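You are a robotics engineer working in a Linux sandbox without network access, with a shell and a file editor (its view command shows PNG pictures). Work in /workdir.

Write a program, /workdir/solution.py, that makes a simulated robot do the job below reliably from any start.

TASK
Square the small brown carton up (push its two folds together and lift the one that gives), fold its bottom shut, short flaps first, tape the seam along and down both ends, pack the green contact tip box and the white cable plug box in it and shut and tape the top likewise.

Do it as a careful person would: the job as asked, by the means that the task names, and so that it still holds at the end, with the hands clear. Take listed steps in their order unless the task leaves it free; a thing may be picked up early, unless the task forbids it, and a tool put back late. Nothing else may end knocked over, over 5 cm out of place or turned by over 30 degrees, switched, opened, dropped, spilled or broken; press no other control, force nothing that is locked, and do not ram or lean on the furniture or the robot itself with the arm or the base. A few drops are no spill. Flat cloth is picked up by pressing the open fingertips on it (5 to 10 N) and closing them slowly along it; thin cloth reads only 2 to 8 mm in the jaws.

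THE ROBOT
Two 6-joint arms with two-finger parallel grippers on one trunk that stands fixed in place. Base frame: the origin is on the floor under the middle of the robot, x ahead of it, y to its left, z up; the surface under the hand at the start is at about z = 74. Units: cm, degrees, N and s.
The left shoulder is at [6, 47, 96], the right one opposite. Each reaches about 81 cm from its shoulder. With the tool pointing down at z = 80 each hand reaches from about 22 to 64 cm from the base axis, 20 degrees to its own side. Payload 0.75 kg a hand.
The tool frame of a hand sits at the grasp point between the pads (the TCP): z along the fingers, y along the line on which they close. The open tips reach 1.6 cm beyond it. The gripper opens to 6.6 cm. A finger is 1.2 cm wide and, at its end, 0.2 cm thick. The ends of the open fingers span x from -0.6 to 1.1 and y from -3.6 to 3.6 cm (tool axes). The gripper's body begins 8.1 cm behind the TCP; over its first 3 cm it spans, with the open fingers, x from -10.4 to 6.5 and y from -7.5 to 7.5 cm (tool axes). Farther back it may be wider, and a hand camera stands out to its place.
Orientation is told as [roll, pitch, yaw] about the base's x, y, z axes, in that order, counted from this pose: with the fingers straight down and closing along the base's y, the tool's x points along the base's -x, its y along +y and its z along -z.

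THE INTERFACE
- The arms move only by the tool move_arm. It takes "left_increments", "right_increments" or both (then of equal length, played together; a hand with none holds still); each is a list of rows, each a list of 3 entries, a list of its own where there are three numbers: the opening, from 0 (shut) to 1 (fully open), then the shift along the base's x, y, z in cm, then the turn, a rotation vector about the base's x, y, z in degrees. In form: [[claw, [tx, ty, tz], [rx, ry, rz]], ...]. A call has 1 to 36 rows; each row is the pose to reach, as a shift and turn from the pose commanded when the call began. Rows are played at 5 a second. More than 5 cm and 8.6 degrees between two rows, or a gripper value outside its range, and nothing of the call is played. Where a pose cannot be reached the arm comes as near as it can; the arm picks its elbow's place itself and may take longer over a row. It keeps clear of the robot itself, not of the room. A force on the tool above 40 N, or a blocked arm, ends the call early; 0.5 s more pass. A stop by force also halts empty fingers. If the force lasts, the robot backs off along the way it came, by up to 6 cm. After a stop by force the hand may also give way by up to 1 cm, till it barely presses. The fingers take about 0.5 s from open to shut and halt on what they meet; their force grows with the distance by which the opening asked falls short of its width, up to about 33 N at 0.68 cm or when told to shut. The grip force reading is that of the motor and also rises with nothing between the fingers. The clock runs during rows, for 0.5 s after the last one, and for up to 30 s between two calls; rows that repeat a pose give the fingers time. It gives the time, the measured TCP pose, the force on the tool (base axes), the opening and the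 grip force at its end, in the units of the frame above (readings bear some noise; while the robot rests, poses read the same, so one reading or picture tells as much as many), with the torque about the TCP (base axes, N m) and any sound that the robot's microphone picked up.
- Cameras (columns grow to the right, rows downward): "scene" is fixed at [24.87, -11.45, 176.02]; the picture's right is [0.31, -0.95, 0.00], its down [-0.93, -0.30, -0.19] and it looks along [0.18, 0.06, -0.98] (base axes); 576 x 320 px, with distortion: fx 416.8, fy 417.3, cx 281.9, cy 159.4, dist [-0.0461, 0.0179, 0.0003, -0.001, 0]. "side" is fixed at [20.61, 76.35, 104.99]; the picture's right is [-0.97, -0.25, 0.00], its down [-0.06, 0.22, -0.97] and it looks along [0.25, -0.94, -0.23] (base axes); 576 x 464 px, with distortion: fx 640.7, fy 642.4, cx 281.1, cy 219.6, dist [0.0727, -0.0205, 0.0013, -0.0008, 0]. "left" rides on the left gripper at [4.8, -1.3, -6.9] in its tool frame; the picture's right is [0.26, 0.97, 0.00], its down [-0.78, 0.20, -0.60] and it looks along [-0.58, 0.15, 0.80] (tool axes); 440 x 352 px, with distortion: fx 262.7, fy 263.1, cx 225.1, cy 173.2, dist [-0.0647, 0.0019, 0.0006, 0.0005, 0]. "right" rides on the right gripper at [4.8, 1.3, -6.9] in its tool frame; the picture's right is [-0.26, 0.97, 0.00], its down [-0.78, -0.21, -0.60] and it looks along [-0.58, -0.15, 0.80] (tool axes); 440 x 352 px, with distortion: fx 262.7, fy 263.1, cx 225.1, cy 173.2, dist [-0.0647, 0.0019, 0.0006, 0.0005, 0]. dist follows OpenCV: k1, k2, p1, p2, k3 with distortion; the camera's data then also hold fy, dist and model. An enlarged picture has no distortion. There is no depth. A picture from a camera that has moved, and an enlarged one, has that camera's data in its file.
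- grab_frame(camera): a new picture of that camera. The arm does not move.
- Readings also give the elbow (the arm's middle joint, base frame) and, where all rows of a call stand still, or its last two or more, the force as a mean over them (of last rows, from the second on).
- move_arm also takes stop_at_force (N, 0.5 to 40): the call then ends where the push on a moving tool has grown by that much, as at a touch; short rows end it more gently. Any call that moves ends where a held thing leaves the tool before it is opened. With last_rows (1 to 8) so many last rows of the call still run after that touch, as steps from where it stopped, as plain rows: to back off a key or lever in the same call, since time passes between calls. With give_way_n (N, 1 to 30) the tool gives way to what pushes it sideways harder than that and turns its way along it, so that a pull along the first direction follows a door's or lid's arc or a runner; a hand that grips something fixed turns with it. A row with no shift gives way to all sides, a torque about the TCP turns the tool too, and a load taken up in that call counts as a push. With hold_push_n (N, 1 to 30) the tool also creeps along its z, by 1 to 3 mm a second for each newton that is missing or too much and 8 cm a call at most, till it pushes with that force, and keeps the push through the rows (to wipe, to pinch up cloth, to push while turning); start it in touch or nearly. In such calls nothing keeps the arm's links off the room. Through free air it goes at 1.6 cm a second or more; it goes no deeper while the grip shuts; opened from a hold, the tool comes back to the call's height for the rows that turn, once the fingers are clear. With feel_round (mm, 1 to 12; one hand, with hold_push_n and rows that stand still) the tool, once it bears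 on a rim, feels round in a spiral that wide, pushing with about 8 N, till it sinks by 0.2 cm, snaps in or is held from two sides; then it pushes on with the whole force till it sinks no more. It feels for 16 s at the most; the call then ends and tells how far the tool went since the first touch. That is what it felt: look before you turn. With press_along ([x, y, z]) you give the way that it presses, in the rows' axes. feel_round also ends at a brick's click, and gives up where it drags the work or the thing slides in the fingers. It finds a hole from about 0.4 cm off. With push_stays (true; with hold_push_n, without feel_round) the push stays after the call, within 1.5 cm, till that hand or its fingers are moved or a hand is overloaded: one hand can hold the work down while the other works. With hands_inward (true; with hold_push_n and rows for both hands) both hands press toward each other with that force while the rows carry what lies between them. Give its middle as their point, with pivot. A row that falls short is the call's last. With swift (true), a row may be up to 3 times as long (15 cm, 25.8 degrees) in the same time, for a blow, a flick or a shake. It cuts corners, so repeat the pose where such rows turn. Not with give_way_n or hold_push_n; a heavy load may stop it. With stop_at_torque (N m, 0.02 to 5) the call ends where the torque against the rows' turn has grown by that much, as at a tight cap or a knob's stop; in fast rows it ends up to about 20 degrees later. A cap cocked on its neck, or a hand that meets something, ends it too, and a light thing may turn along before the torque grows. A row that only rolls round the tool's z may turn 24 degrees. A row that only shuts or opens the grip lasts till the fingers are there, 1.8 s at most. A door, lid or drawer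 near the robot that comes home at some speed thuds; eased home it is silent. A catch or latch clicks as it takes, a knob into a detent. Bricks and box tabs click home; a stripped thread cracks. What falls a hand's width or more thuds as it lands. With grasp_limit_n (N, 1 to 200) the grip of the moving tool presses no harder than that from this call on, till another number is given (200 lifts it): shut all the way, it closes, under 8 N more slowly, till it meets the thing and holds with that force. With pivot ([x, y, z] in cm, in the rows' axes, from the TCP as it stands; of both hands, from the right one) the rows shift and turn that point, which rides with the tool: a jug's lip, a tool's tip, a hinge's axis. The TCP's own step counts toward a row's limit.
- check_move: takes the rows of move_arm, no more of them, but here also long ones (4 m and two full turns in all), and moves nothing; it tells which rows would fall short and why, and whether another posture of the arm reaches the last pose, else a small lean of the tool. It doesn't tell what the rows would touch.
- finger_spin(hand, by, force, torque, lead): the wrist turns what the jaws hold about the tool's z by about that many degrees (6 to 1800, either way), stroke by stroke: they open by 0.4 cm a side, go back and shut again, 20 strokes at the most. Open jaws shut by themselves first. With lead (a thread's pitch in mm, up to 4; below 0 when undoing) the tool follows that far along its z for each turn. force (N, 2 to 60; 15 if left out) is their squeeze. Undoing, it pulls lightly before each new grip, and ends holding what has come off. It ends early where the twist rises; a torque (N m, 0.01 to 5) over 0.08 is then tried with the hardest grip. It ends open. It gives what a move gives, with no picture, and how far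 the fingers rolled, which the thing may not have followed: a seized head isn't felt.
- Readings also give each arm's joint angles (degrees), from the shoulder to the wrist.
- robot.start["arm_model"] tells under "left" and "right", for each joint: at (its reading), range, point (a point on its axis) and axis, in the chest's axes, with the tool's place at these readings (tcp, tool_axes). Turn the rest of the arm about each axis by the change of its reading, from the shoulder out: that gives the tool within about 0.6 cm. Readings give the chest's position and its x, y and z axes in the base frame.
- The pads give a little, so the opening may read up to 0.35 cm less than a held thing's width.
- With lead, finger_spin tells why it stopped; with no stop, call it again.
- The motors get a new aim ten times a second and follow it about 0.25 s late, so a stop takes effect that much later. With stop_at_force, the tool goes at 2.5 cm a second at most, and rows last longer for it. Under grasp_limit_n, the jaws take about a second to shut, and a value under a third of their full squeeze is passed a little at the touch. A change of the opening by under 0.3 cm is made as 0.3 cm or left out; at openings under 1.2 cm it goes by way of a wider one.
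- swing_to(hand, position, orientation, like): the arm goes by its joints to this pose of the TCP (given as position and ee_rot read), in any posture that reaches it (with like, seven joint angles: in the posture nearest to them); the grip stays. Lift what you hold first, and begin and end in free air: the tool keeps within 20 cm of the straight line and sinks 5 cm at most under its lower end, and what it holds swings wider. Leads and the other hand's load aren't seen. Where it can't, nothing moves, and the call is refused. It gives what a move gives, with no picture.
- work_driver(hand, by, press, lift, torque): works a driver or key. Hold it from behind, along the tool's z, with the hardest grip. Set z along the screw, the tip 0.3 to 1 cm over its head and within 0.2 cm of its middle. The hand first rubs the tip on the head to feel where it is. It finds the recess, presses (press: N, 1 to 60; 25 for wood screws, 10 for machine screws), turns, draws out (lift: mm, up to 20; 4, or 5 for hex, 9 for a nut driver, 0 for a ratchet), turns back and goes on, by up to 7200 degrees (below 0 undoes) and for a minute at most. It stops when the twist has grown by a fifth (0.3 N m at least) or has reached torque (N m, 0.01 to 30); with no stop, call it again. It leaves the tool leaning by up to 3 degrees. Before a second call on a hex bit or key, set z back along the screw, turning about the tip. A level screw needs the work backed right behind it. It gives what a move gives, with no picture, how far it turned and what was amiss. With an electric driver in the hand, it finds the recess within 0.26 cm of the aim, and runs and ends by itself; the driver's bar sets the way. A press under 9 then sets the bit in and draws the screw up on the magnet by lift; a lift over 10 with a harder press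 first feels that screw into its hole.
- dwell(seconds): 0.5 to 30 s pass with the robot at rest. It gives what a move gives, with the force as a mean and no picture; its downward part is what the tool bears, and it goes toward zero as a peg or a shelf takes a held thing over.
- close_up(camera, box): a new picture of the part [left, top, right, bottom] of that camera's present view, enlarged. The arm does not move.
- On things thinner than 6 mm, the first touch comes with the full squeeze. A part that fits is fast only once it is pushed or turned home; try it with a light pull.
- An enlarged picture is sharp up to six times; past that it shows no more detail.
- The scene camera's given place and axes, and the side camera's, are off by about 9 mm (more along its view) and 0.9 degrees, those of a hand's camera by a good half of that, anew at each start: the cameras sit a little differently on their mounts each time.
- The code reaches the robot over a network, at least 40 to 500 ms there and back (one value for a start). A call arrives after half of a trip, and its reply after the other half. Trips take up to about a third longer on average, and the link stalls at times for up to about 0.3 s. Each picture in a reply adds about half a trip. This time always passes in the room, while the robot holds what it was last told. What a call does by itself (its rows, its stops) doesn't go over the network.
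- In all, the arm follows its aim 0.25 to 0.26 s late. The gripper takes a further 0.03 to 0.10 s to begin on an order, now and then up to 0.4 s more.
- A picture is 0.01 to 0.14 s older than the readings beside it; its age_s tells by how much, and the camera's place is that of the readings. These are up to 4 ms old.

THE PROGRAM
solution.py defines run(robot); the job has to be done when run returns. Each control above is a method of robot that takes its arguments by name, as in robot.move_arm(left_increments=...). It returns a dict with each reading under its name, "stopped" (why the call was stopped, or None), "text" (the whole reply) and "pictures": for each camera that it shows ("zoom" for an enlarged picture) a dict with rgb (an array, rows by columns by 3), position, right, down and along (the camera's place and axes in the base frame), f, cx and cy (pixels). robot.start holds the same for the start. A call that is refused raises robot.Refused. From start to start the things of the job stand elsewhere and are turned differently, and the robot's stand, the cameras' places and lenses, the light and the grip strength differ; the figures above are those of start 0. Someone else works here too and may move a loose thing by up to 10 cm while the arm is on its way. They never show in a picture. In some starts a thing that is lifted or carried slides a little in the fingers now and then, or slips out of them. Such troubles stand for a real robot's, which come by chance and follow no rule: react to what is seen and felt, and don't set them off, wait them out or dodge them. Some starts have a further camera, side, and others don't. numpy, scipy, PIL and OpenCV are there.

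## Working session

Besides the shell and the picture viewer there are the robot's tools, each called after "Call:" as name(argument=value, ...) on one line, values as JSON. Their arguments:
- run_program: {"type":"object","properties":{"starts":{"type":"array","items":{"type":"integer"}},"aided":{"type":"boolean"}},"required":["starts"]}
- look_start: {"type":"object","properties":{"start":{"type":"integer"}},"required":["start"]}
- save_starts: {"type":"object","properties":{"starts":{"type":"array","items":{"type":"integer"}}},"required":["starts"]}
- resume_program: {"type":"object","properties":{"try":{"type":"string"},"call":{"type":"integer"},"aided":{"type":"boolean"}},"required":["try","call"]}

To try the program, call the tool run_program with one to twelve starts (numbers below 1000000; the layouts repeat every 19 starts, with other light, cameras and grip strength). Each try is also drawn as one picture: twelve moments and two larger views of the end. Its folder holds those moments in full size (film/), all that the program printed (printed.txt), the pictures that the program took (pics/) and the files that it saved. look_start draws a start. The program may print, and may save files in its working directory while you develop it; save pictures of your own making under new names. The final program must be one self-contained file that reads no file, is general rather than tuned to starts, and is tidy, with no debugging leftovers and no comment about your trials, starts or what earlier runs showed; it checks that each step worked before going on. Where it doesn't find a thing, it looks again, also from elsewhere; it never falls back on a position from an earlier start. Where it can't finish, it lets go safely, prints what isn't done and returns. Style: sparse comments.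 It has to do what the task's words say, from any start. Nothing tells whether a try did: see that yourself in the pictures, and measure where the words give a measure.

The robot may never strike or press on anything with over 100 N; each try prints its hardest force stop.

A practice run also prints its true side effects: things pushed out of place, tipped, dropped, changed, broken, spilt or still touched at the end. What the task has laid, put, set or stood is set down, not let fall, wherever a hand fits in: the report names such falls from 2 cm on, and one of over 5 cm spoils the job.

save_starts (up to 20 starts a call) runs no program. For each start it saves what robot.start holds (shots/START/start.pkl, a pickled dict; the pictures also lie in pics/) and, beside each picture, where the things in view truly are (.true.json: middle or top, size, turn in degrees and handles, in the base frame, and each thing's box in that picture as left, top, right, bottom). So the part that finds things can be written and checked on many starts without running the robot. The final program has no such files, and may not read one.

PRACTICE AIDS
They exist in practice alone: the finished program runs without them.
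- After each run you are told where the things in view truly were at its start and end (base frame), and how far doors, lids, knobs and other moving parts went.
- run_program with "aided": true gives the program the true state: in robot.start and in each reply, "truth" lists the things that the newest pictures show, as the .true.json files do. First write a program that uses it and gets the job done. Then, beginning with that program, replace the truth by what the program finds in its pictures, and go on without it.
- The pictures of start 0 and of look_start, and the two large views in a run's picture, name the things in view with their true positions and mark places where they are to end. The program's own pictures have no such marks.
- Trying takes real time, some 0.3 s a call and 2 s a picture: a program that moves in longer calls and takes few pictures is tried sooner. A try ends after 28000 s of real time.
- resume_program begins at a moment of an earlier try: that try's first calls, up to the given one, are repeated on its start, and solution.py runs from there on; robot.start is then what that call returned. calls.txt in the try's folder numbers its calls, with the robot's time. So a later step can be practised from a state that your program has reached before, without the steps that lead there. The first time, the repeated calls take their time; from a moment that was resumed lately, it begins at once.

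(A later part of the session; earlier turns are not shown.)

```bash
cd /workdir; ls; ls dev src; wc -l src/*.py; cmp dev/final_111.py /tmp/final_111.py && echo same
```

```text
__pycache__
dev
m1.png
m2.png
pics
runs
shots
solution.py
src
start0
dev:
anch.py
b.py
build.sh
cal.py
d.py
dq.py
ed.py
ends.py
env.py
extra_drop.py
extra_fallen.py
extra_slip.py
final.py
final_111.py
g.sh
k.py
l.sh
last.sh
lay.py
lib0.py
lib1.py
loc.py
lw.py
mk.sh
mock.py
mockall.sh
mont.py
off.py
order.py
p.py
pic.py
pics.py
r.py
reg.py
s.sh
st.py
steps.sh
unused.py
vfall.py
vgun.py
vloc.py
vroom.py
w.py

src:
a_geom.py
b_arm.py
c_eye.py
d_job.py
dev_head.py
e_flaps.py
f_tape.py
g_pack.py
h_run.py
   117 src/a_geom.py
   328 src/b_arm.py
   423 src/c_eye.py
   519 src/d_job.py
   182 src/dev_head.py
   294 src/e_flaps.py
   366 src/f_tape.py
   124 src/g_pack.py
    18 src/h_run.py
  2371 total
same
```

```bash
cd /workdir; cat src/f_tape.py
```

```text
    # ------------------------------------------------------------ taping

    def slide_gun(self):
        """Raise a fallen gun's handle and slide it round toward its own place; tip it over if it stands on edge."""
        hand, gun = self.right, self.gun
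        on_edge = gun in GUNS_ON_EDGE

        def grips():
            place = self.places[gun]
            for slant, lean, from_end, roll in product((0, 12, -12), (20, 0, -20, -40), (5.5, 8.5), (180, 0)):
                point = on_table(place) + rot(Z, place[2]) @ np.maximum(on_handle(gun, from_end), (-99, -99, 2.5))
                grip = Pose(point, rot(heading(place[2]), slant) @ aim(place[2], lean, roll))
                path = [shifted(grip, 8 * Z, OPEN), grip]
                off_roll = np.linalg.norm(point + OUTLINE @ grip.R.T - gun.at(place)[0].mean(axis=0), axis=1).min()
                if off_roll > 7.5 and hand.plan(path)[0] > 0:
                    yield path

        def paths():
            place = self.places[gun]
            for turn, (above, grip) in product((0, 40, -40, 80, -80, 120, -120, 180), grips()):
                target = self.gun_home + vec(-2, 0, turn + (gun.pitch if on_edge else 0))
                way = [shifted(self.carried(gun, grip, place + wrap(target - place) * done), up * Z)
                       for done, up in ((0, 3), (0.25, 3), (0.5, 3), (0.75, 3), (1, 3), (1, 0))]
                axis = heading(target[2])
                tipped = [Pose(turned(way[-1].p, axis, angle, on_table(target)), rot(axis, angle) @ way[-1].R)
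                          for angle in range(25, 66, 10)]
                way += [pose for pose in tipped if on_edge and pose.p[2] + (OUTLINE[2:] @ pose.R[2]).min() > TABLE + 1.2]
                if min(self.off_carton(pose.p + OUTLINE @ pose.R.T) for pose in (grip, *way)) > 0.5:
                    yield [above, grip, *way, backed(way[-1], 8)]

        def nearer():
            """A roll on edge would only turn under the fingertips, so they go down behind it."""
            place = self.places[gun]
            middle, axis = gun.at(place)[0].mean(axis=0), heading(place[2])
            way = heading(bearing(hand.shoulder - middle))
            if on_edge and abs(way @ axis) > 0.6:
                way = np.sign(way @ axis) * axis
            return middle + (1.7 * Z - 6.3 * way if on_edge else 2.4 * Z), [place + 7 * way]

        if not any(hand.plan(path)[0] > 1 for path in paths()):
            return self.drag(hand, gun, nearer, 0)
        _, grip, *way, away = self.approach(gun, lambda: {hand: hand.choose(paths(), 5)})[hand]
        self.grip_handle(grip, 3.2 if on_edge else 2.15)
        self.arms.move({hand: way + way[-1:]}, 1.5, 4)
        probe("slid", True)
        self.arms.grip(hand, 5.5)
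        self.arms.move({hand: away}, 1.5)

    def grip_handle(self, grip, width=2.15):
        hand = self.right
        self.arms.move({hand: shifted(grip, 4.5 * Z)})
        self.arms.settle(hand)
        self.arms.move({hand: [grip] * 2}, 1.0)
        probe("gun", True)
        self.handle_width = self.arms.grip(hand, 0)
        if abs(self.handle_width / width - 1) > 0.11:
            log("  width", hand.width)
            self.release_handle(grip)
            raise Trouble("cannot take hold of the tape gun")

    def release_handle(self, grip):
        self.right.free()
        self.arms.grip(self.right, 5.3)
        self.arms.move({self.right: shifted(grip, 7 * Z)})

    def handle_end(self, gun, place, height):
        return on_table(place, height) + rot(Z, place[2]) @ (on_handle(gun, 2) * vec(1, 1, 0))

    def overturn_gun(self):
        """Lift a gun that lies plate up by its handle's end, till it hangs from the fingers, and lay it down the other way."""
        hand, gun = self.right, self.gun

        def lifting(roll, pull):
            end = self.handle_end(gun, self.places[gun], 2.3)
            grip, top = Pose(end, aim(self.places[gun][2], 0, roll)), 31.5 * Z + pull * heading(bearing(hand.shoulder - end))
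            return [shifted(grip, 8 * Z, OPEN), grip, shifted(grip, 10 * Z), shifted(grip, top)]

        def laying(roll):
            yaw, end = self.gun_home[2], self.handle_end(GUN, self.gun_home, 2.5)
            return [Pose(end + ahead * heading(yaw) + up * Z, aim(yaw, lean, roll + 180)) for ahead, up, lean in HANDLE_WAY]

        rolls = [roll for roll in (0, 180) if hand.plan(laying(roll))[0] > 0]
        if not any(hand.plan(lifting(roll, 16))[0] > 1 for roll in rolls):
            return self.slide_gun()
        _, grip, *lift = self.approach(gun, lambda: {hand: hand.choose(
            lifting(roll, pull) for pull in (0, 8, 16) for roll in rolls)})[hand]
        path = laying(0 if grip.R[:, 0] @ heading(self.places[gun][2]) < 0 else 180)
        self.grip_handle(grip)
        hand.take(None, 2.5, np.zeros(3))
        self.arms.move({hand: lift}, 1.5)
        self.arms.travel({hand: path}, TABLE + 28)
        self.arms.move({hand: path[1:] + path[-1:]}, 1.2, 4)
        probe("laid", True)
        self.release_handle(path[-1])

    def gun_grips(self, place, up, opening=None):
        """Paths down to the handle. The gun turns to suit fingers that are a little askew, which the wrist may need."""
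        for askew in (0, 4, -4, 8, -8):
            grip = Pose(on_table(place) + rot(Z, place[2]) @ self.gun_hold.p, rot(Z, place[2] + askew) @ GUN_HOLD.R)
            if self.off_carton(grip.p + OUTLINE @ grip.R.T) > 1:
                yield [shifted(grip, vec(-0.2, 0, 1) * up, opening), grip]

    def can_take_gun(self, place):
        return any(self.right.plan(path)[0] > 1 for path in self.gun_grips(place, 9))

    def ready_gun(self):
        """Get the gun to lie on its plate, where the hand can take it."""
        self.gun_hold = held(9)
        for _ in range(TRIES):
            self.find_gun()
            if self.gun is GUN and self.can_take_gun(self.places[GUN]):
                return
            if self.gun_home is None:
                self.gun_home = vec(self.work_place[0] + 12, self.places[GUN][1], 0)
            with carrying_on():
                self.overturn_gun() if self.gun is OVERTURNED_GUN else self.slide_gun()
            self.withdraw(self.right)
        raise Trouble("the tape gun lies where it cannot be taken")

    def take_gun(self):
        self.ready_gun()
        hand = self.right
        grip = self.approach(GUN, lambda: {hand: hand.choose(self.gun_grips(self.places[GUN], 9, 5.3), 4)})[hand][1]
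        if self.gun_home is None:
            self.gun_home = self.places[GUN]
        self.grip_handle(grip)
        hand.take(GUN, 2.5, vec(4, 1, 0) @ GUN_HOLD.R, (block((-18.4, 11.6), (-7.3, 5.3), (-1, 5.3)) - GUN_HOLD.p) @ GUN_HOLD.R)

    def put_gun_back(self):
        hand = self.right
        above, grip = hand.choose(self.gun_grips(self.gun_home, 4), 4)
        if hand.at.p[1] > -55 and hand.at.p[2] > 85:
            self.arms.travel({hand: self.hanging()}, self.on_rim(0, 0, 4)[2])
        self.arms.travel({hand: [above, grip]}, 78)
        self.arms.settle(hand)
        self.arms.press({hand: shifted(grip, -0.2 * Z)}, speed=0.8)
        self.release_handle(grip)

    def gun_is_home(self):
        return self.gun is GUN and (np.abs(wrap(self.places[GUN] - self.gun_home)) < (2.5, 2.5, 16)).all()

    def return_gun(self):
        """Get the gun to lie where it was taken from."""
        for _ in range(4):
            if self.right.holds is GUN:
                with carrying_on():
                    self.put_gun_back()
                if self.right.busy:
                    continue
            self.find_gun()
            if self.gun_home is None or self.gun_is_home():
                self.gun_home = None
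                return
            self.take_gun()
        raise Trouble("the tape gun is not back in its place")

    def roller_at(self, step, off=0.0):
        """The gun is pulled from right to left, head down, its handle leading."""
        along, up, lean = step[:3]
        back = heading(self.places[self.carton][2])
        across = np.cross(back, Z)
        first, last, tilt = self.gun_slant
        lean, tilt = np.interp(lean, (-30, 0, 65), (first, 0, last)), np.interp(lean, (0, 65), (0, tilt))
        gun = rot(back, tilt) @ rot(across, lean) @ np.column_stack([-Z, back, across])
        creep = np.interp(along, (-13, 2, 10, 13), (0.55, 0.45, 0.15, -0.25))  # on the top the roller creeps toward the robot
        sag = 0.15 if self.carton is UPRIGHT else -0.1
        roller = self.on_rim(along, creep, up + sag) - (off * unit(self.roller_push(step)) if any(step[3:]) else 0)
        return Pose(roller + gun @ (self.gun_hold.p - ROLLER), gun @ self.gun_hold.R)

    def roller_push(self, step):
        return step[3] * heading(self.places[self.carton][2]) + step[4] * Z

    def hanging(self):
        """Here the gun can turn between lying and hanging, low over the table and clear of the carton."""
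        turn = rot(Z, self.tape_place[2] - self.places[self.carton][2])
        return Pose(vec(max(self.edge + 18, 38), -60, 100), turn @ self.roller_at((0, 0, 3)).R)

    def slant_gun(self):
        """Lean the gun less at the walls, or tilt it sideways at the last one, only as far as the arm needs."""
        lasts = (65, 0), (65, 4), (60, 0), (63, 8), (56, 4), (56, 8), (56, 12)
        for (last, tilt), first in product(lasts, (-30, -20, -10, 0)):
            self.gun_slant = first, last, tilt
            path = [self.hanging(), *map(self.roller_at, TAPE_WAY)]
            if self.right.plan(path)[0] > 5 and self.right.stretch(path[1]) < 57.5:
                break
        log("  tilt", self.gun_slant, self.right.plan(path)[0])
        return path

    def see_hold(self, views):
        """Add an overhead view, and find from all so far how the gun has drooped and slid in the fingers."""
        def gun(x):
            return [(corners - held(*x).p) @ held(*x).R for corners in HANGING_GUN.solids]

        tool, usual = self.right.at, vec(9, 0, 0, 0)
        view = self.eyes.view_round([tool.p + corners @ tool.R.T for corners in gun(usual)], 7)
        views.append(view.moved(tool.R.T, (view.position - tool.p) @ tool.R))
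        x, unsure, fitting = fit_outlines(lambda x: (views, [gun(x)]), usual, vec(6, 1, 2, 0.5), [HANGING_GUN], 3)
        log("  hold", x, unsure, fitting)
        pickle.dump(({'zoom': {k: v for k, v in view.__dict__.items() if k != 'colours'}}, tuple(tool), self.arms.robot.truth, self.places[self.carton]), open(f'gun_{self.arms.robot.n}.pkl', 'wb'))  # dev
        if len(views) > 1 and fitting > 0.45 and unsure[0] < 1.5 and unsure[2] < 0.8 and abs(x[2]) < 2.5:
            self.gun_hold = held(*x)
            return True
        return False

    def bring_gun(self):
        self.arms.travel({self.right: self.slant_gun()}, 79)
        views = []
        for step in ((21, -2, -20), (19, -3, 5), (21, 2, -30), (20, -2, -8)):
            pose = shifted(self.roller_at(step), 4 * heading(self.places[self.carton][2] - 90))
            if self.right.plan([self.right.goal, pose])[0] > 3:
                self.arms.move({self.right: [pose] * 2})
                if self.see_hold(views):
                    return
        raise Trouble("the tape gun does not sit well in the hand")

    def lower_gun(self):
        """Go down beside the first wall. A roller that touches something already hangs lower than it was seen to."""
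        hand, seen_at, rips = self.right, self.right.goal, self.arms.rips
        _, far, near, *_ = self.slant_gun()
        self.arms.move({hand: far})
        self.arms.move({hand: [near] * 2}, 1.0)
        gshow(TAPE_WAY[0][:2])
        if self.arms.rips > rips or hand.at.p[2] > near.p[2] + 1.2:
            self.arms.move({hand: [far, shifted(seen_at, 4 * Z)]}, 1.5)
            raise Trouble("the tape gun has slid in the fingers")

    def anchor(self):
        """Hold the carton down beside the seam, out of the gun's way."""
        hand = self.left
        path = hand.choose([by_corner(self.on_rim(-9, 6.5, up), self.toward(azimuth, lean), 0) for up in (4, 0.3)]
                           for lean in (55, 45) for azimuth in (-50, -42, -58))
        if hand.busy:
            self.arms.move({hand: [shifted(hand.goal, 2 * Z), backed(shifted(hand.goal, 2 * Z), 4)]}, 1.5)
        self.arms.travel({hand: path}, self.on_rim(0, 0, 3)[2])
        self.arms.bear_down(hand, path[1], 20)
        hand.busy = True
        probe("anchor" + F(), True)
        self.look(self.carton)

    def roll(self, steps, in_the_way):
        """Roll tape onto one face, following the card and pressing harder where no tape is heard to come."""
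        hand, roller, force = self.right, (ROLLER - self.gun_hold.p) @ self.gun_hold.R, self.roller_push(steps[0])
        on_top = force[2] < -2
        inward = -Z if on_top else heading(bearing(force))
        depth, lead, laid, silent = 0, np.zeros(3), 0, 0
        if not on_top:
            self.arms.settle(hand)
            gshow(((15.5, -14.3)[steps[0][0] < 0], 9))
        for step in steps:
            if on_top and in_the_way and step[0] < 4:
                if self.folded < TAPED:
                    raise Trouble("no tape is heard to come off the roll")
                self.anchor()
                in_the_way = False
            pose, rips = self.roller_at(step), self.arms.rips
            # Pressing on the spot swings the gun in the fingers, so on the top that is the last resort.
            for deeper in (0.2, 0.2, 0.4) if silent else (0,) if on_top and laid else (0, 0.2, 0.4):
                if hand.width < self.handle_width - 0.12:
                    raise Trouble("the tape gun has slid in the fingers")
                self.arms.move({hand: [shifted(pose, (depth + deeper) * inward + lead)] * 2}, 1.0, 4, {hand: (force, roller)})
                gshow((round(step[0], 1), step[1], round(depth + deeper, 1), lead.round(1)))
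                miss = hand.at.p - pose.p + (hand.at.R - pose.R) @ roller
                if miss @ inward > 2.1 or np.linalg.norm(miss) > 3.5:
                    raise Trouble("the roller has left the seam")
                depth = np.clip(miss @ inward, -0.8, 1.1)
                lead = np.clip(lead - 0.6 * (miss - (miss @ inward) * inward), -1, 1)
                if self.arms.rips > rips:
                    break
            laid += self.arms.rips > rips
            silent = 0 if self.arms.rips > rips else silent + 1
            if on_top and laid > 1:
                self.folded = TAPED
            if silent > 2:
                raise Trouble("no tape is heard to come off the roll")

    def lay_tape(self):
        """Pass along the seam. The left hand makes way once the tape holds the flaps."""
        self.look(self.carton)
        in_the_way = self.left.busy
        if not in_the_way:
            self.anchor()
        self.bring_gun()
        self.lower_gun()
        passed = list(TAPE_WAY[:2])
        try:
            for push, steps in groupby(TAPE_WAY[2:], lambda step: step[3:]):
                steps = list(steps)
                passed += steps
                if any(push):
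                    self.roll(steps, in_the_way)
                else:
                    self.arms.move({self.right: [*map(self.roller_at, steps)]}, 1.0, 4)
                    gshow(steps[-1][:2])
        except Trouble:
            here = min(range(len(passed)), key=lambda i: np.linalg.norm(self.roller_at(passed[i]).p - self.right.at.p))
            self.arms.move({self.right: [self.roller_at(step, 3) for step in passed[here::-1]]}, 1.5)
            raise

    def leave_carton(self):
        if self.left.busy:
            self.arms.press({self.left: shifted(self.left.goal, 4 * Z)})
            self.left.free()
        self.floor = self.on_rim(0, 0, 4)[2]
        self.rest(self.left)

    def tape_contrast(self, view, spots):
        """For each spot of the seam, how much deeper its colour is than that of the card to either side."""
        rows = vec(*[[self.on_rim(along, across, up) for across in (-1.2, -0.8, 0.8, 1.2, -6.5, -5.5, -4.5, 4.5, 5.5, 6.5)]
                     for along, up in spots])
        depths = sample(view.colours.warmth + 2 * view.colours.redness, view.project(rows))
        cards = [row[row > 0.15] for row in depths[:, 4:]]
        contrast = vec(*[np.median(seam) - np.median(card) if len(card) > 1 else 0 for seam, card in zip(depths[:, :4], cards)])
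        log("  tape", contrast if len(contrast) == 11 else (contrast.min().round(2), np.median(contrast).round(2), contrast.argmin()))
        return contrast

    def is_taped(self, tail):
        """Look at each end with a hand's camera, and at the top with all three, as the tape may glare in one."""
        self.look(self.carton)
        top = [(along, 0) for along in range(-10, 11, 2)]
        taped = self.tape_contrast(self.eyes.view_round(self.carton.at(self.places[self.carton])), top) > 0.1
        for hand in (self.left, self.right):
            middle = self.on_rim(12.35 * hand.side, 0, -3)
            inward = self.places[self.carton][2] + 90 + 90 * hand.side
            aside = np.sign(wrap(bearing(middle - hand.shoulder) - inward))
            view = self.view_of(hand, middle, (25, 15, 35), 26, [inward + aside * angle for angle in (0, 20, 40)])
            self.rest(hand)
            end = self.tape_contrast(view, [(12.35 * hand.side, -down) for down in np.arange(0.9, tail, 0.15)])
            if end.min() < max(0.1, np.median(end) / 2):
                return False
            taped |= self.tape_contrast(view, top) > 0.1
        return taped.all()

    def slide_shut_carton(self, target):
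        """Bottom up it is too tall and light to be dragged by its top."""
        if self.carton is UPTURNED:
            self.slide_carton(target)
        else:
            self.drag(self.right, UPRIGHT, lambda: (self.on_rim(0, -5, 0), [target]), OPEN)

    def tape(self):
        if self.folded < TAPED and not self.left.busy:
            self.shut_flaps()
        passes = 0
        for _ in range(TRIES):
            if self.folded < TAPED:
                self.check_level(self.left)
            with carrying_on():
                self.take_gun()
                self.lay_tape()
                passes += 1
                self.leave_carton()
            with carrying_on():
                self.return_gun()
            if self.right.busy:
                break
            if self.folded == TAPED:
                self.leave_carton()
                if self.is_taped(4.9 if passes < 2 else 3.1):
                    return
            self.look(self.carton)
            if not self.is_at(self.tape_place, 2):
                if self.folded < TAPED:
                    break
                self.slide_shut_carton(self.tape_place)
        raise Trouble("the seam is not taped all along")
```

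```bash
cd /workdir; cat src/d_job.py src/h_run.py
```

```text
# ---------------------------------------------------------------- the job

TRIES = 6
BOXES = (GREEN_BOX, WHITE_BOX)
YAWS = {FLAT: range(-130, -49, 4), GREEN_BOX: range(-90, 90, 9), WHITE_BOX: range(-90, 90, 9),
        UPTURNED: range(-40, 41, 5), UPRIGHT: range(-40, 41, 5)}
# Fingers that drag a thing: azimuth from the arm's own, lean, roll. Leaning far, the tips only take hold sideways.
DRAG_SLANTS = ((0, 0, 0), (0, 10, 0), *((0, lean, 90) for lean in (20, 27, 36, 45)), (15, 55, 90))
# Angle of a short flap, and how far from its crease it is pushed.
SHORT_STROKE = ((20, 5.5), (50, 5.3), (75, 4.6), (95, 4.2), (115, 4.7), (132, 5.8))
# The finger that folds the far flap: across the carton, and up from its rim.
LONG_STROKE = ((6.2, 11), (6.2, 5.5), (5.2, 3.5), (3.7, 1.3), (3.3, 0.3))
# The tool in the gun's own frame. Leaning so, the gripper's bracket soon stops the gun's droop.
GUN_HOLD = Pose(vec(-8, -2.8, 2.1), aim(0, 38, 180))
# The roller's way: along the carton, up from its rim, the gun's forward lean; then its push along and up, where it lays tape.
# The leans keep each push nearly in line with the handle, as the gun easily twists in the fingers.
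TAPE_WAY = ((17.5, -3.7, -30, 0, 0), (15.5, -4.1, -30, 0, 0),
            *((13.5, up, -30, -6, 1) for up in (-4.1, -2.3, -0.4)),
            (14, 2.8, -20, 0, 0), (10.7, 3, 3, 0, 0),
            *((along, 1.65, 3, -2, -7) for along in (10.2, *np.arange(7.3, -11, -2))),
            (-12.7, 2.8, 28, 0, 0), (-14.4, 1.8, 65, 0, 0), (-14.3, -0.3, 65, 0, 0),
            *((-13.5, up, 65, 6, 1.5) for up in (-0.3, -1.9, -3.5)),
            (-18.5, -3, 50, 0, 0), (-19, 5, 15, 0, 0))
# The way of the handle's end when a hanging gun is laid down: ahead of and above its last place, and the fingers' lean.
HANDLE_WAY = ((22, 31, 55), (21, 28.5, 55), (16, 27.5, 50), (10, 26, 40), (4, 22, 30), (1, 15, 15), (0, 8, 5), (0, 0, 0))
# After x, y and yaw, a standing carton's place tells its skew and the angles of these flaps.
FAR, NEAR, LEFT, RIGHT = range(4, 8)
UNFOLDED = (0, 0, 0, 0, 0)
# How far the upper end of the carton has been shut.
SLACK, BRACED, LEFT_IN, FAR_IN, NEAR_IN, TAPED = range(6)
# Hand-camera views for calibration: azimuth from the arm's own, lean, roll, distance.
SURVEY = {"left": [(-60, 55, -120, 34), (-50, 45, 165, 34), (-20, 35, -75, 34),
                   (0, 15, -60, 28), (50, 25, 0, 34), (20, 55, -135, 34)],
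          "right": [(-90, 45, -135, 34), (-30, 50, -120, 34), (-60, 0, -150, 28),
                    (90, 45, 120, 34), (30, 55, 165, 34), (10, 40, -150, 28)]}


def looking(point, R, distance):
    """Pose from which the hand's camera sees the point between the open fingers."""
    return Pose(point - R @ (distance * vec(-0.42, 0, 0.9) + vec(4.8, 0, -6.9)), R, OPEN)


def held(droop, twist=0.0, slide=0.0, aside=0.0):
    """The tool in the frame of a gun that has moved in the fingers."""
    return Pose(GUN_HOLD.p + vec(slide, 0, aside), from_rotvec((0, droop, twist)).T @ GUN_HOLD.R)


class Job:
    def __init__(self, robot):
        self.arms = Arms(robot)
        self.eyes = Eyes(self.arms)
        self.left, self.right = self.arms.left, self.arms.right
        self.places = {}
        self.floor = 95
        self.carton, self.folded = FLAT, SLACK
        self.box_lean = 0
        self.gun, self.gun_home, self.handle_width = GUN, None, 0
        self.gun_hold, self.gun_slant = GUN_HOLD, (0, 65, 0)

    def attempt(self, step):
        for _ in range(TRIES - 1):
            with carrying_on():
                return step()
            self.let_go()
        step()

    def withdraw(self, hand):
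        hand.free()
        hand.interrupted = None
        with suppress(Trouble):
            opened = hand.at._replace(opening=max(hand.width, 3))
            self.arms.move({hand: [opened] * 3 + [backed(opened, 7)]}, 1.5)

    def let_go(self):
        """Put down what the hands carry, and take them off the work."""
        with suppress(Trouble):
            if self.left.holds in BOXES:
                self.set_box_down()
            if self.right.holds is GUN:
                self.put_gun_back()
        self.withdraw(self.right)
        self.withdraw(self.left)
        for hand in (self.right, self.left):
            with suppress(Trouble):
                self.rest(hand)

    # ------------------------------------------------------------ looking about

    def rest(self, *hands):
        self.arms.travel({hand: Pose(vec(24, -55 * hand.side, 110), aim(0, 10), OPEN) for hand in hands}, self.floor)

    def lookouts(self, hand):
        """Views of the table: from overhead, then with the hand's camera."""
        yield self.eyes.view("scene")
        for ahead, aside in ((42, 0), (45, 20), (42, -15), (45, 40)):
            yield self.view_of(hand, vec(ahead, hand.shoulder[1] + aside * hand.side, TABLE), [10])

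    def search(self, thing):
        hand = self.left if thing in BOXES else self.right
        for view in self.lookouts(hand):
            for within in (16, np.inf):
                guess = spot(view, thing, YAWS[thing], hand.shoulder, self.places.get(thing), within)
                if guess is not None:
                    place = self.eyes.locate(thing, guess, [view, self.eyes.view_round(thing.at(guess))])
                    if place is not None:
                        return place
        raise Trouble(f"cannot find the {thing.name}")

    def make_out_gun(self, view):
        """The likeliest way that the gun lies, its place, and whether that place is exact."""
        guesses = {gun: guess for gun in GUNS if (guess := spot_gun(view, gun)) is not None}
        if not guesses:
            return None, None, False
        gun = max(guesses, key=lambda gun: gun_likeness([view], gun, guesses[gun]))
        views = [view, self.eyes.view_round(gun.at(guesses[gun]))]
        places = {gun: place for gun in guesses if (place := self.eyes.locate(gun, guesses[gun], views)) is not None}
        guesses.update(places)
        gun = max(guesses, key=lambda gun: gun_likeness(views, gun, guesses[gun]))
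        log("  gun lies", GUNS.index(gun), places.get(gun), things(self.arms.robot.truth).get("red tape gun"))
        return gun, guesses[gun], gun in places

    def find_gun(self):
        """After a fall the gun may lie any way; that takes a closer look."""
        self.rest(self.right)
        for view in self.lookouts(self.right):
            gun, place, exact = self.make_out_gun(view)
            if gun and not (exact and gun is GUN):
                middle = on_table(place, 5) - 4 * heading(place[2])
                gun, place, exact = self.make_out_gun(self.view_of(self.right, middle, (10, 25, -10, 40), 42))
            if exact:
                self.gun, self.places[gun] = gun, place
                return
        raise Trouble("cannot find the tape gun")

    def view_of(self, hand, point, leans, distance=46, azimuths=None):
        path = hand.choose([looking(point, aim(azimuth, lean), distance)]
                           for lean in leans for azimuth in azimuths or [bearing(point - hand.shoulder)])
        self.arms.travel({hand: path}, self.floor)
        return self.eyes.view(hand.name)

    def search_sleeve(self):
        """From overhead alone a lean of its walls looks like a shift, so also look at it from the side."""
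        overhead = self.eyes.view("scene")
        guesses = [spot(overhead, FLAT, YAWS[FLAT], self.right.shoulder, vec(0, 0, 0, angle), np.inf)
                   for angle in (88, 65, 40, 8)]
        guesses = [guess for guess in guesses if guess is not None]
        for lean in (20, 5) if guesses else ():
            view = self.view_of(self.right, np.vstack(FLAT.at(guesses[0])).mean(axis=0), [lean, lean + 12])
            places = [place for guess in guesses if (place := self.eyes.locate(FLAT, guess, [overhead, view])) is not None]
            if places:
                return max(places, key=lambda place: view.agreement(FLAT, place))
        raise Trouble("cannot find the carton")

    def glance(self, thing, *hands):
        """Bring a thing's place up to date without moving. False if it is not seen near its last place."""
        views = [self.eyes.view(hand.name) for hand in hands]
        place = self.eyes.locate(thing, self.places[thing], views) if views and thing in (GUN, *BOXES) else None
        if place is None:
            views.append(self.eyes.view_round(thing.at(self.places[thing])))
            place = self.eyes.locate(thing, self.places[thing], views)
        if place is not None:
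            self.places[thing] = place
        return place is not None

    def find(self, thing):
        self.rest(*(hand for hand in (self.left, self.right) if not hand.busy))
        if thing in GUNS:
            self.find_gun()
            if self.gun is not thing:
                raise Trouble("the tape gun has turned over")
            return
        if thing in BOXES:
            with suppress(Trouble):
                self.places[thing] = self.search(thing)
                return
            thing.roll_over()
        self.places[thing] = self.search_sleeve() if thing is FLAT else self.search(thing)

    def is_held(self, thing):
        return thing is self.carton and any(hand.busy and not hand.holds for hand in (self.left, self.right))

    def look(self, thing, *hands):
        if not self.glance(thing, *hands) and not self.is_held(thing):
            self.find(thing)

    def approach(self, thing, plan):
        """Bring hands to the start of the paths that plan() gives, with the thing still where they expect it."""
        trusted, paths = False, plan()
        for _ in range(5):
            self.arms.travel(paths, self.floor)
            expected = self.places[thing]
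            seen = self.glance(thing, *paths) or self.is_held(thing)
            if not seen and not trusted:
                self.find(thing)
            last, paths = paths, plan()
            stayed = all(steps_between(last[hand][0], paths[hand][0], 1.8, 6) == 1 for hand in paths)
            if stayed and (seen or trusted):
                return paths
            if seen and (np.abs(self.places[thing] - expected)[:3] < (0.4, 0.4, 1.5)).all():
                return last
            trusted = stayed
        raise Trouble(f"the {thing.name} does not stay in place")

    def survey(self):
        self.rest(self.left, self.right)
        self.places = {}
        self.places = {thing: self.search(thing) for thing in (FLAT, *BOXES)}
        if not self.calibrate():
            raise Trouble("the hands' cameras do not agree with the overhead one")
        self.places[FLAT] = vec(*self.places[FLAT], 2)
        self.find(GUN)
        self.rest(self.left, self.right)
        self.lay_out()

    def calibrate(self):
        shots = [self.eyes.shoot_round(thing.at(place)) for thing, place in self.places.items()]
        flat, along = on_table(self.places[FLAT]), heading(self.places[FLAT][2])
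        middles = {self.left: (flat - 12 * along + sum(on_table(self.places[box]) for box in BOXES)) / 3,
                   self.right: flat + 8.5 * along}
        for hand, middle in middles.items():
            for azimuth, lean, roll, distance in SURVEY[hand.name]:
                R = aim(bearing(middle - hand.shoulder) + hand.side * azimuth, lean, hand.side * roll)
                pose = looking(middle, R, distance)
                pose = shifted(pose, max(88 - hand.lowest(pose), 0) * Z)
                for _ in range(8):
                    excess = hand.stretch(pose) - np.clip(hand.stretch(pose), 22, 59.5)
                    pose = shifted(pose, 2 * np.sign(excess) * heading(bearing(hand.shoulder - middle)))
                if hand.plan([pose])[0] > 3:
                    self.arms.travel({hand: pose}, 88)
                    shots.append(self.eyes.shoot(hand.name))
            self.rest(hand)
        agreed = self.eyes.calibrate(shots, self.places)
        self.left.restart()
        self.right.restart()
        return agreed

    def lay_out(self):
        """Choose where on the table each stage of the work is done."""
        view = self.eyes.view("scene")
        colours = view.from_above(TABLE)
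        taken = view.fill([solid for thing in (FLAT, *BOXES) for solid in thing.at(self.places[thing])])
        covered = cv2.dilate(sample(taken.astype(np.uint8), view.project(MAP + TABLE * Z)), np.ones((7, 7), np.uint8)) > 0
        top = blobs(closed(colours.blue | covered, 7), 7)[0]
        middle = top[:, (MAP[0, :, 1] > -45) & (MAP[0, :, 1] < 25)]
        self.edge = np.percentile(MAP[middle.argmax(axis=0), 0, 0][middle.any(axis=0)], 30)
        self.free = (top | colours.white) & (MAP[..., 0] > self.edge + 1) & (MAP[..., 0] < max(self.edge + 37, 59))

        x = max(44, self.edge + 12)
        gun_side = np.vstack(GUN.at(self.places[GUN]))[:, 1].max()
        in_reach = self.left.shoulder[1] - 5.6 - np.sqrt(57 ** 2 - (x - self.left.shoulder[0]) ** 2)
        self.flat_place = vec(x, max(gun_side + 48, in_reach) - 12, -90)
        x = max(39, self.edge + 11)
        self.work_place = vec(x, -15, -68)
        self.tape_place = vec(x, 0.35 * (x - 39) - 16, -48)
        self.pack_place = vec(x, self.left.shoulder[1] - np.sqrt(60 ** 2 - (x - self.left.shoulder[0]) ** 2), -80)

    # ------------------------------------------------------------ moving things about

    def carried(self, thing, pose, target):
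        """Where a pose on a thing gets to when the thing goes to the target place."""
        place = self.places[thing]
        turn = rot(Z, target[2] - place[2])
        return Pose(on_table(target) + turn @ (pose.p - on_table(place)), turn @ pose.R)

    def drag(self, hand, thing, plan, opening, above=5):
        """Press the fingertips on a thing and slide it; plan() gives the point to press and the places to pass."""
        def paths():
            point, places = plan()
            touches = (by_tip(point, aim(bearing(point - hand.shoulder) + aside, lean, roll))
                       for aside, lean, roll in DRAG_SLANTS if not (roll and opening))
            return {hand: hand.choose([shifted(touch, above * Z, opening), touch]
                                      + [self.carried(thing, touch, place) for place in places] for touch in touches)}

        def weight(pose):
            """The arm is much stiffer close to its shoulder, so there it gets less to press with."""
            return -np.interp(np.linalg.norm((pose.p - hand.shoulder)[:2]), (32, 52), (2.5, 7)) * Z

        _, touch, *way = self.approach(thing, paths)[hand]
        end = plan()[1][-1]
        self.arms.move({hand: shifted(touch, Z)}, 1.5)
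        self.arms.move({hand: touch}, 0.5, push={hand: (weight(touch), TIP * Z)})
        probe("touch" + F())
        for pose in way:
            self.arms.move({hand: pose}, 1.5, push={hand: (3 * unit(pose.p - hand.goal.p) + weight(pose), TIP * Z)})
        probe("drag" + F())
        self.arms.move({hand: [shifted(way[-1], up * Z) for up in (0, above + 1)]})
        self.places[thing][:3] = end
        self.look(thing)

    def box_grips(self, box, place, leans):
        return [Pose(on_table(place, box.size[2] - 0.9), aim(yaw, lean), OPEN) for lean in leans
                for yaw in sorted((place[2], place[2] + 180), key=lambda yaw: abs(wrap(yaw + 35)))]

    def off_carton(self, points):
        """How far points keep from the standing carton."""
        if self.carton is FLAT:
            return np.inf
        place = self.places[self.carton]
        return (np.abs((points - on_table(place)) @ rot(Z, place[2])) - UPTURNED.size / vec(2, 2, 0.9)).max(axis=-1).min()

    def pick_box(self, box, leans):
        """Take a box by its long sides and lift it."""
        hand = self.left

        def paths():
            grips = sorted(self.box_grips(box, self.places[box], leans),
                           key=lambda grip: -min(self.off_carton(grip.p + OUTLINE @ grip.R.T), 2.5))
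            return [[shifted(grip, 8 * Z), grip] for grip in grips]

        def nearer():
            top, axis = on_table(self.places[box], box.size[2]), heading(self.places[box][2])
            shift = 6 * heading(bearing(hand.shoulder - top))
            return top + np.sign(axis @ shift) * (box.size[0] / 2 - 2) * axis, [self.places[box] + shift]

        for _ in range(6):
            if max(hand.plan(path)[0] for path in paths()) < 4:
                self.drag(hand, box, nearer, 0)
                continue
            grip = self.approach(box, lambda: {hand: hand.choose(paths(), 6)})[hand][1]
            self.arms.move({hand: shifted(grip, 3 * Z)})
            self.arms.settle(hand)
            self.arms.move({hand: grip}, 1.0)
            width = self.arms.grip(hand, 0) if hand.at.p[2] - grip.p[2] < 1.3 else 0
            probe(f"gripped {width}")
            if abs(width - box.size[1]) < 0.5:
                hand.take(box, 2, np.zeros(3), (box.at(self.places[box])[0] - hand.at.p) @ grip.R)
                self.box_lean = np.degrees(np.arccos(min(-grip.R[2, 2], 1)))
                self.arms.move({hand: shifted(grip, 8 * Z)})
                return
            if abs(width - box.size[2]) < 0.4:
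                box.roll_over()
            self.arms.grip(hand, OPEN)
            self.arms.move({hand: shifted(grip, 8 * Z)})
        raise Trouble(f"cannot take hold of the {box.name}")

    def rooms_for(self, box, others, lean=20):
        """Places where a box is out of the way and easy to pack from, the nearest first."""
        flat = FLAT.at(self.places[FLAT]) if self.carton is FLAT else []
        swept = np.vstack(flat + FLAT.at(self.flat_place))
        squaring = Thing("", "", block((-18, 30), (-14, 14), (0,)), block((-29, 0), (-4.5, 4.5), (0,)),
                         block((-24, -16), (-8, 8), (0,))).at(self.flat_place)
        carton = UPRIGHT.at((*self.pack_place, *UNFOLDED))
        taken = ~self.free | footprint([*flat, *others], 1.0)
        needed = footprint([swept, *squaring, drum(17, (0,)) + on_table(self.work_place), *carton], 1.0)
        tall = footprint(carton, 2.0) | (MAP[..., 0] < PLATFORM[0] + 3)
        x, y, yaw = self.places[box]
        moves = np.hypot(MAP[..., 0] - x, MAP[..., 1] - y)
        width = box.size[1] / 2
        options = []
        for turned in (yaw, *range(-90, 90, 15)):
            grip = self.box_grips(box, (0, 0, turned), [lean])[0]
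            reach = np.linalg.norm(MAP + grip.p - WRIST * grip.R[:, 2] - self.left.shoulder, axis=2)
            needs = Thing("", "", box.solids[0], block((-2, 2), (-width - 1.7, width + 1.7), (0,))).at((0, 0, turned))
            cost = moves + abs(wrap(turned - yaw, 180)) / 20 + 1000 * (reach > 58) + 400 * (MAP[..., 1] > 42)
            cost += 400 * share(3 * taken + needed, stencil(needs, 0.4))
            cost += 200 * share(tall, stencil([grip.p + OUTLINE[:8] @ grip.R.T]))
            options.append((cost.min(), vec(*MAP.reshape(-1, 3)[cost.argmin()][:2], turned)))
        options.sort(key=lambda option: option[0])
        return [room for cost, room in options if cost < options[0][0] + 20]

    def parking(self, box, lean=20):
        """The long white box has the first choice of room."""
        if box is WHITE_BOX:
            return self.rooms_for(box, GREEN_BOX.at(self.places[GREEN_BOX]), lean)
        return self.rooms_for(box, WHITE_BOX.at(self.places[WHITE_BOX]) + WHITE_BOX.at(self.rooms_for(WHITE_BOX, [])[0]), lean)

    def set_box_down(self):
        """Park the box in hand, or else put it back where it was."""
        hand, box = self.left, self.left.holds
        rooms = [*self.parking(box, self.box_lean), self.places[box]]
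        above, down = hand.choose(([shifted(grip, (TABLE + up - hand.lowest(grip)) * Z) for up in (6, -0.2)]
                                   for room in rooms for grip in self.box_grips(box, room, [self.box_lean])), 3)
        self.arms.travel({hand: [above, down]}, 82 if self.carton is FLAT else self.floor)
        self.arms.press({hand: down._replace(opening=0)}, speed=1.0)
        hand.free()
        self.arms.grip(hand, OPEN)
        self.arms.move({hand: above})
        self.places[box] = vec(*down.p[:2], bearing(down.R[:, 1]) - 90)
        self.look(box, hand)

    def clear_boxes(self):
        for box in BOXES * 3:
            miss = self.parking(box)[0] - self.places[box]
            if np.linalg.norm(miss[:2]) > 1.5 or abs(wrap(miss[2], 180)) > 20:
                self.pick_box(box, (20, 28, 12, 35, 42, 0))
                self.set_box_down()
        self.rest(self.left)

    # ------------------------------------------------------------ squaring up

    def slide_flat(self):
        def plan():
            """A flat only turns under the fingertips while it slides, so a short way is made longer."""
            start, end = self.places[FLAT][:3], self.flat_place
            first, last = (on_table(place, 1.1) + 9.5 * heading(place[2]) for place in (start, end))
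            lacking = np.clip(abs(end[2] - start[2]) - np.linalg.norm(last - first), 0, 10)
            return first, [(start + end) / 2 - lacking / 2 * X, end]

        for ease in (1, 1, 1, 1.5, 2, 2.5):
            if (np.abs(self.places[FLAT][:3] - self.flat_place) < ease * vec(1.8, 1.5, 5)).all():
                return
            self.drag(self.right, FLAT, plan, OPEN, 4 + 17 * sin(self.places[FLAT][3]))
        raise Trouble("cannot slide the flat carton into place")

    def at_near_fold(self, angle, back=0.0, up=0.0):
        """The left fingertips stand on the table against the lower layer, and lean away as the wall rises."""
        x, y, yaw = self.places[FLAT][:3]
        lean = np.interp(angle, (35, 80), (13, 50))
        corner = on_table((x, y), up + 1.2 * sin(lean)) - (12.07 + back) * heading(yaw)
        return Pose(corner - aim(yaw, lean) @ vec(-0.6, 0, TIP), aim(yaw, lean), 4.0)

    def far_fold(self, angle):
        x, y, yaw = self.places[FLAT][:3]
        return on_table((x, y), 0.7 + 17 * sin(angle)) + (12.4 + 17 * cos(angle)) * heading(yaw)

    def over_far_fold(self, angle, back=0.0, up=0.0):
        """The right fingers overhang the fold, so that they push its upper layer."""
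        yaw = self.places[FLAT][2]
        R = aim(yaw + 180, np.interp(angle, (10, 60), (-14, -22)))
        return Pose(self.far_fold(angle) + back * heading(yaw) + (up + 0.3 - angle / 150) * Z - R @ vec(-0.6, 0, 0.8), R, 5.0)

    def round_far_fold(self, angle, back=0.0, up=0.0, gap=0.0):
        """One right finger lies behind the fold, or a gap away from it; the other comes to bear on the top wall."""
        yaw = self.places[FLAT][2]
        R = aim(yaw + 180, 38, 90)
        depth, opening = (np.interp(angle, (35, 80), ends) for ends in ((1.3, 2.2), (6, 3.6)))
        tip = self.far_fold(angle) - depth * (Z + heading(yaw) / np.tan(np.radians(max(angle, 52))))
        from_tip = R @ vec(0, (opening - gap) / 2 * np.sign(R[2, 1]), -TIP)
        return Pose(tip + back * heading(yaw) + up * Z + from_tip, R, opening + gap)

    def squeeze(self, angle, far_pose):
        """Push the two folds together. Returns how far the right hand got beyond its goal."""
        along = heading(self.places[FLAT][2])
        force = np.interp(angle, (30, 50, 90), (12, 9, 5))
        down = np.interp(angle, (0, 90), (0, 5))
        push = {self.left: (0.7 * force * along - 4 * Z, TIP * Z), self.right: (-force * along - down * Z, TIP * Z)}
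        self.arms.press({self.left: self.at_near_fold(angle), self.right: far_pose}, push)
        probe(f"{angle:.0f} {F()}", True)
        return (far_pose.p - self.right.at.p) @ along

    def raise_walls(self, far_hand, angles):
        """Lift the far fold while squeezing. Returns the angle reached."""
        reached = self.places[FLAT][3]
        for angle in angles:
            if self.squeeze(angle, far_hand(angle)) < -1.7:
                break
            reached = angle
        return reached

    def set_stop(self, angle):
        """Stand the left fingertips just short of the near fold; the carton will slide up to them."""
        self.arms.move({self.left: self.at_near_fold(angle, 0.8, 1)})
        self.arms.settle(self.left)
        self.places[FLAT][:2] -= 0.8 * heading(self.places[FLAT][2])[:2]
        self.arms.move({self.left: [self.at_near_fold(angle)] * 2}, 0.5, push={self.left: (-4 * Z, TIP * Z)})

    def break_open(self):
        left, right, near, far = self.left, self.right, self.at_near_fold, self.over_far_fold
        self.slide_flat()
        self.approach(FLAT, lambda: {left: [near(0, 2, 5), near(0), near(80)], right: [far(0, 3, 5), far(0), far(80)]})
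        self.arms.move({right: far(0, 1.2, 1)})
        self.arms.settle(right)
        self.arms.move({right: far(0, 1.2)}, 0.6)
        self.set_stop(0)
        slack = 0
        for _ in range(3):
            beyond = self.squeeze(2, far(2, -slack))
            if beyond < 0.3:
                break
            slack += beyond
        reached = self.raise_walls(lambda angle: far(angle, -slack), (8, 18, 32, 55, 74))
        rest = max(2, reached - 55)
        easing = [far(angle, 0.3 - slack) for angle in np.linspace(reached, rest, 4)]
        self.arms.move({right: [*easing, far(rest, 4, 1), far(rest, 6, 6)]}, 1.2)
        self.arms.move({left: [near(reached, 1, 0.5), near(reached, 4, 6)]})
        self.places[FLAT] = vec(*self.places[FLAT][:3], rest)

    def bend_over(self):
        """Take the walls well past square, as far as they go; the creases spring back to square."""
        left, right, near, far = self.left, self.right, self.at_near_fold, self.round_far_fold

        def paths():
            angle = self.places[FLAT][3]
            return {left: [near(angle, 4, 5), near(angle), near(90)], right: [far(angle, 4, 5), far(angle), far(90), far(138)]}

        if self.places[FLAT][3] < 45 and abs(self.places[FLAT][1] - self.flat_place[1]) > 6:
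            self.slide_flat()
        self.approach(FLAT, paths)
        angle = self.places[FLAT][3]
        self.set_stop(angle)
        self.arms.move({right: [far(angle, 3), far(angle)]}, 1.2)
        reached = self.raise_walls(far, [step for step in (22, 40, 57, 70, 80, 89) if step > angle + 2] + [97])
        if reached > 90 and right.at.p[2] > right.goal.p[2] - 1.6:
            right.busy = True
            self.arms.press({right: far(98, gap=0.8)}, {right: (-2 * heading(self.places[FLAT][2]) - 11 * Z, TIP * Z)})
            probe("gap" + F(), True)
            self.arms.move({left: [near(90, 4, 2), near(90, 17, 5)]})
            for angle, force in ((107, 10), (120, 7), (130, 6), (138, 8)):
                self.arms.press({right: far(angle, gap=0.8)}, {right: (-force * Z, TIP * Z)})
                probe("over" + F(), True)
                if angle < 110 and right.at.p[2] < right.goal.p[2] - 1.4:
                    break
            self.arms.call("dwell", seconds=8)
            self.arms.move({right: [far(back, 0.5, 0.6, 0.8) for back in (120, 100, 90, 90) if back < angle]}, 1.0)
            right.free()
            self.places[FLAT][3] = 88
        self.arms.press({left: backed(left.goal, 3), right: backed(right.goal, 8, OPEN)})

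    def square_up(self):
        for _ in range(TRIES):
            self.look(FLAT, self.right)
            if self.places[FLAT][3] > 84:
                return
            if self.places[FLAT][3] < 10:
                self.break_open()
            else:
                self.bend_over()
            probe("free", True)
        raise Trouble("cannot square the carton up")


def run(robot):
    job = Job(robot)
    stages = [("finding the things", job.survey), ("making room", job.clear_boxes),
              ("squaring the carton up", job.square_up), ("standing it bottom up", job.stand_up),
              ("folding the bottom shut", job.shut_flaps), ("taping the bottom", job.tape),
              ("turning the carton upright", job.turn_upright), ("packing the two boxes", job.pack),
              ("folding the top shut", job.shut_flaps), ("taping the top", job.tape),
              ("putting the tape gun back", job.return_gun)]
    for number, (_, step) in enumerate(stages):
        try:
            job.attempt(step)
        except Exception as trouble:
            job.let_go()
            print(f"Stopped: {trouble}. Not done: {', '.join(words for words, _ in stages[number:])}.")
            return
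    print("The carton is packed, shut and taped.")
```

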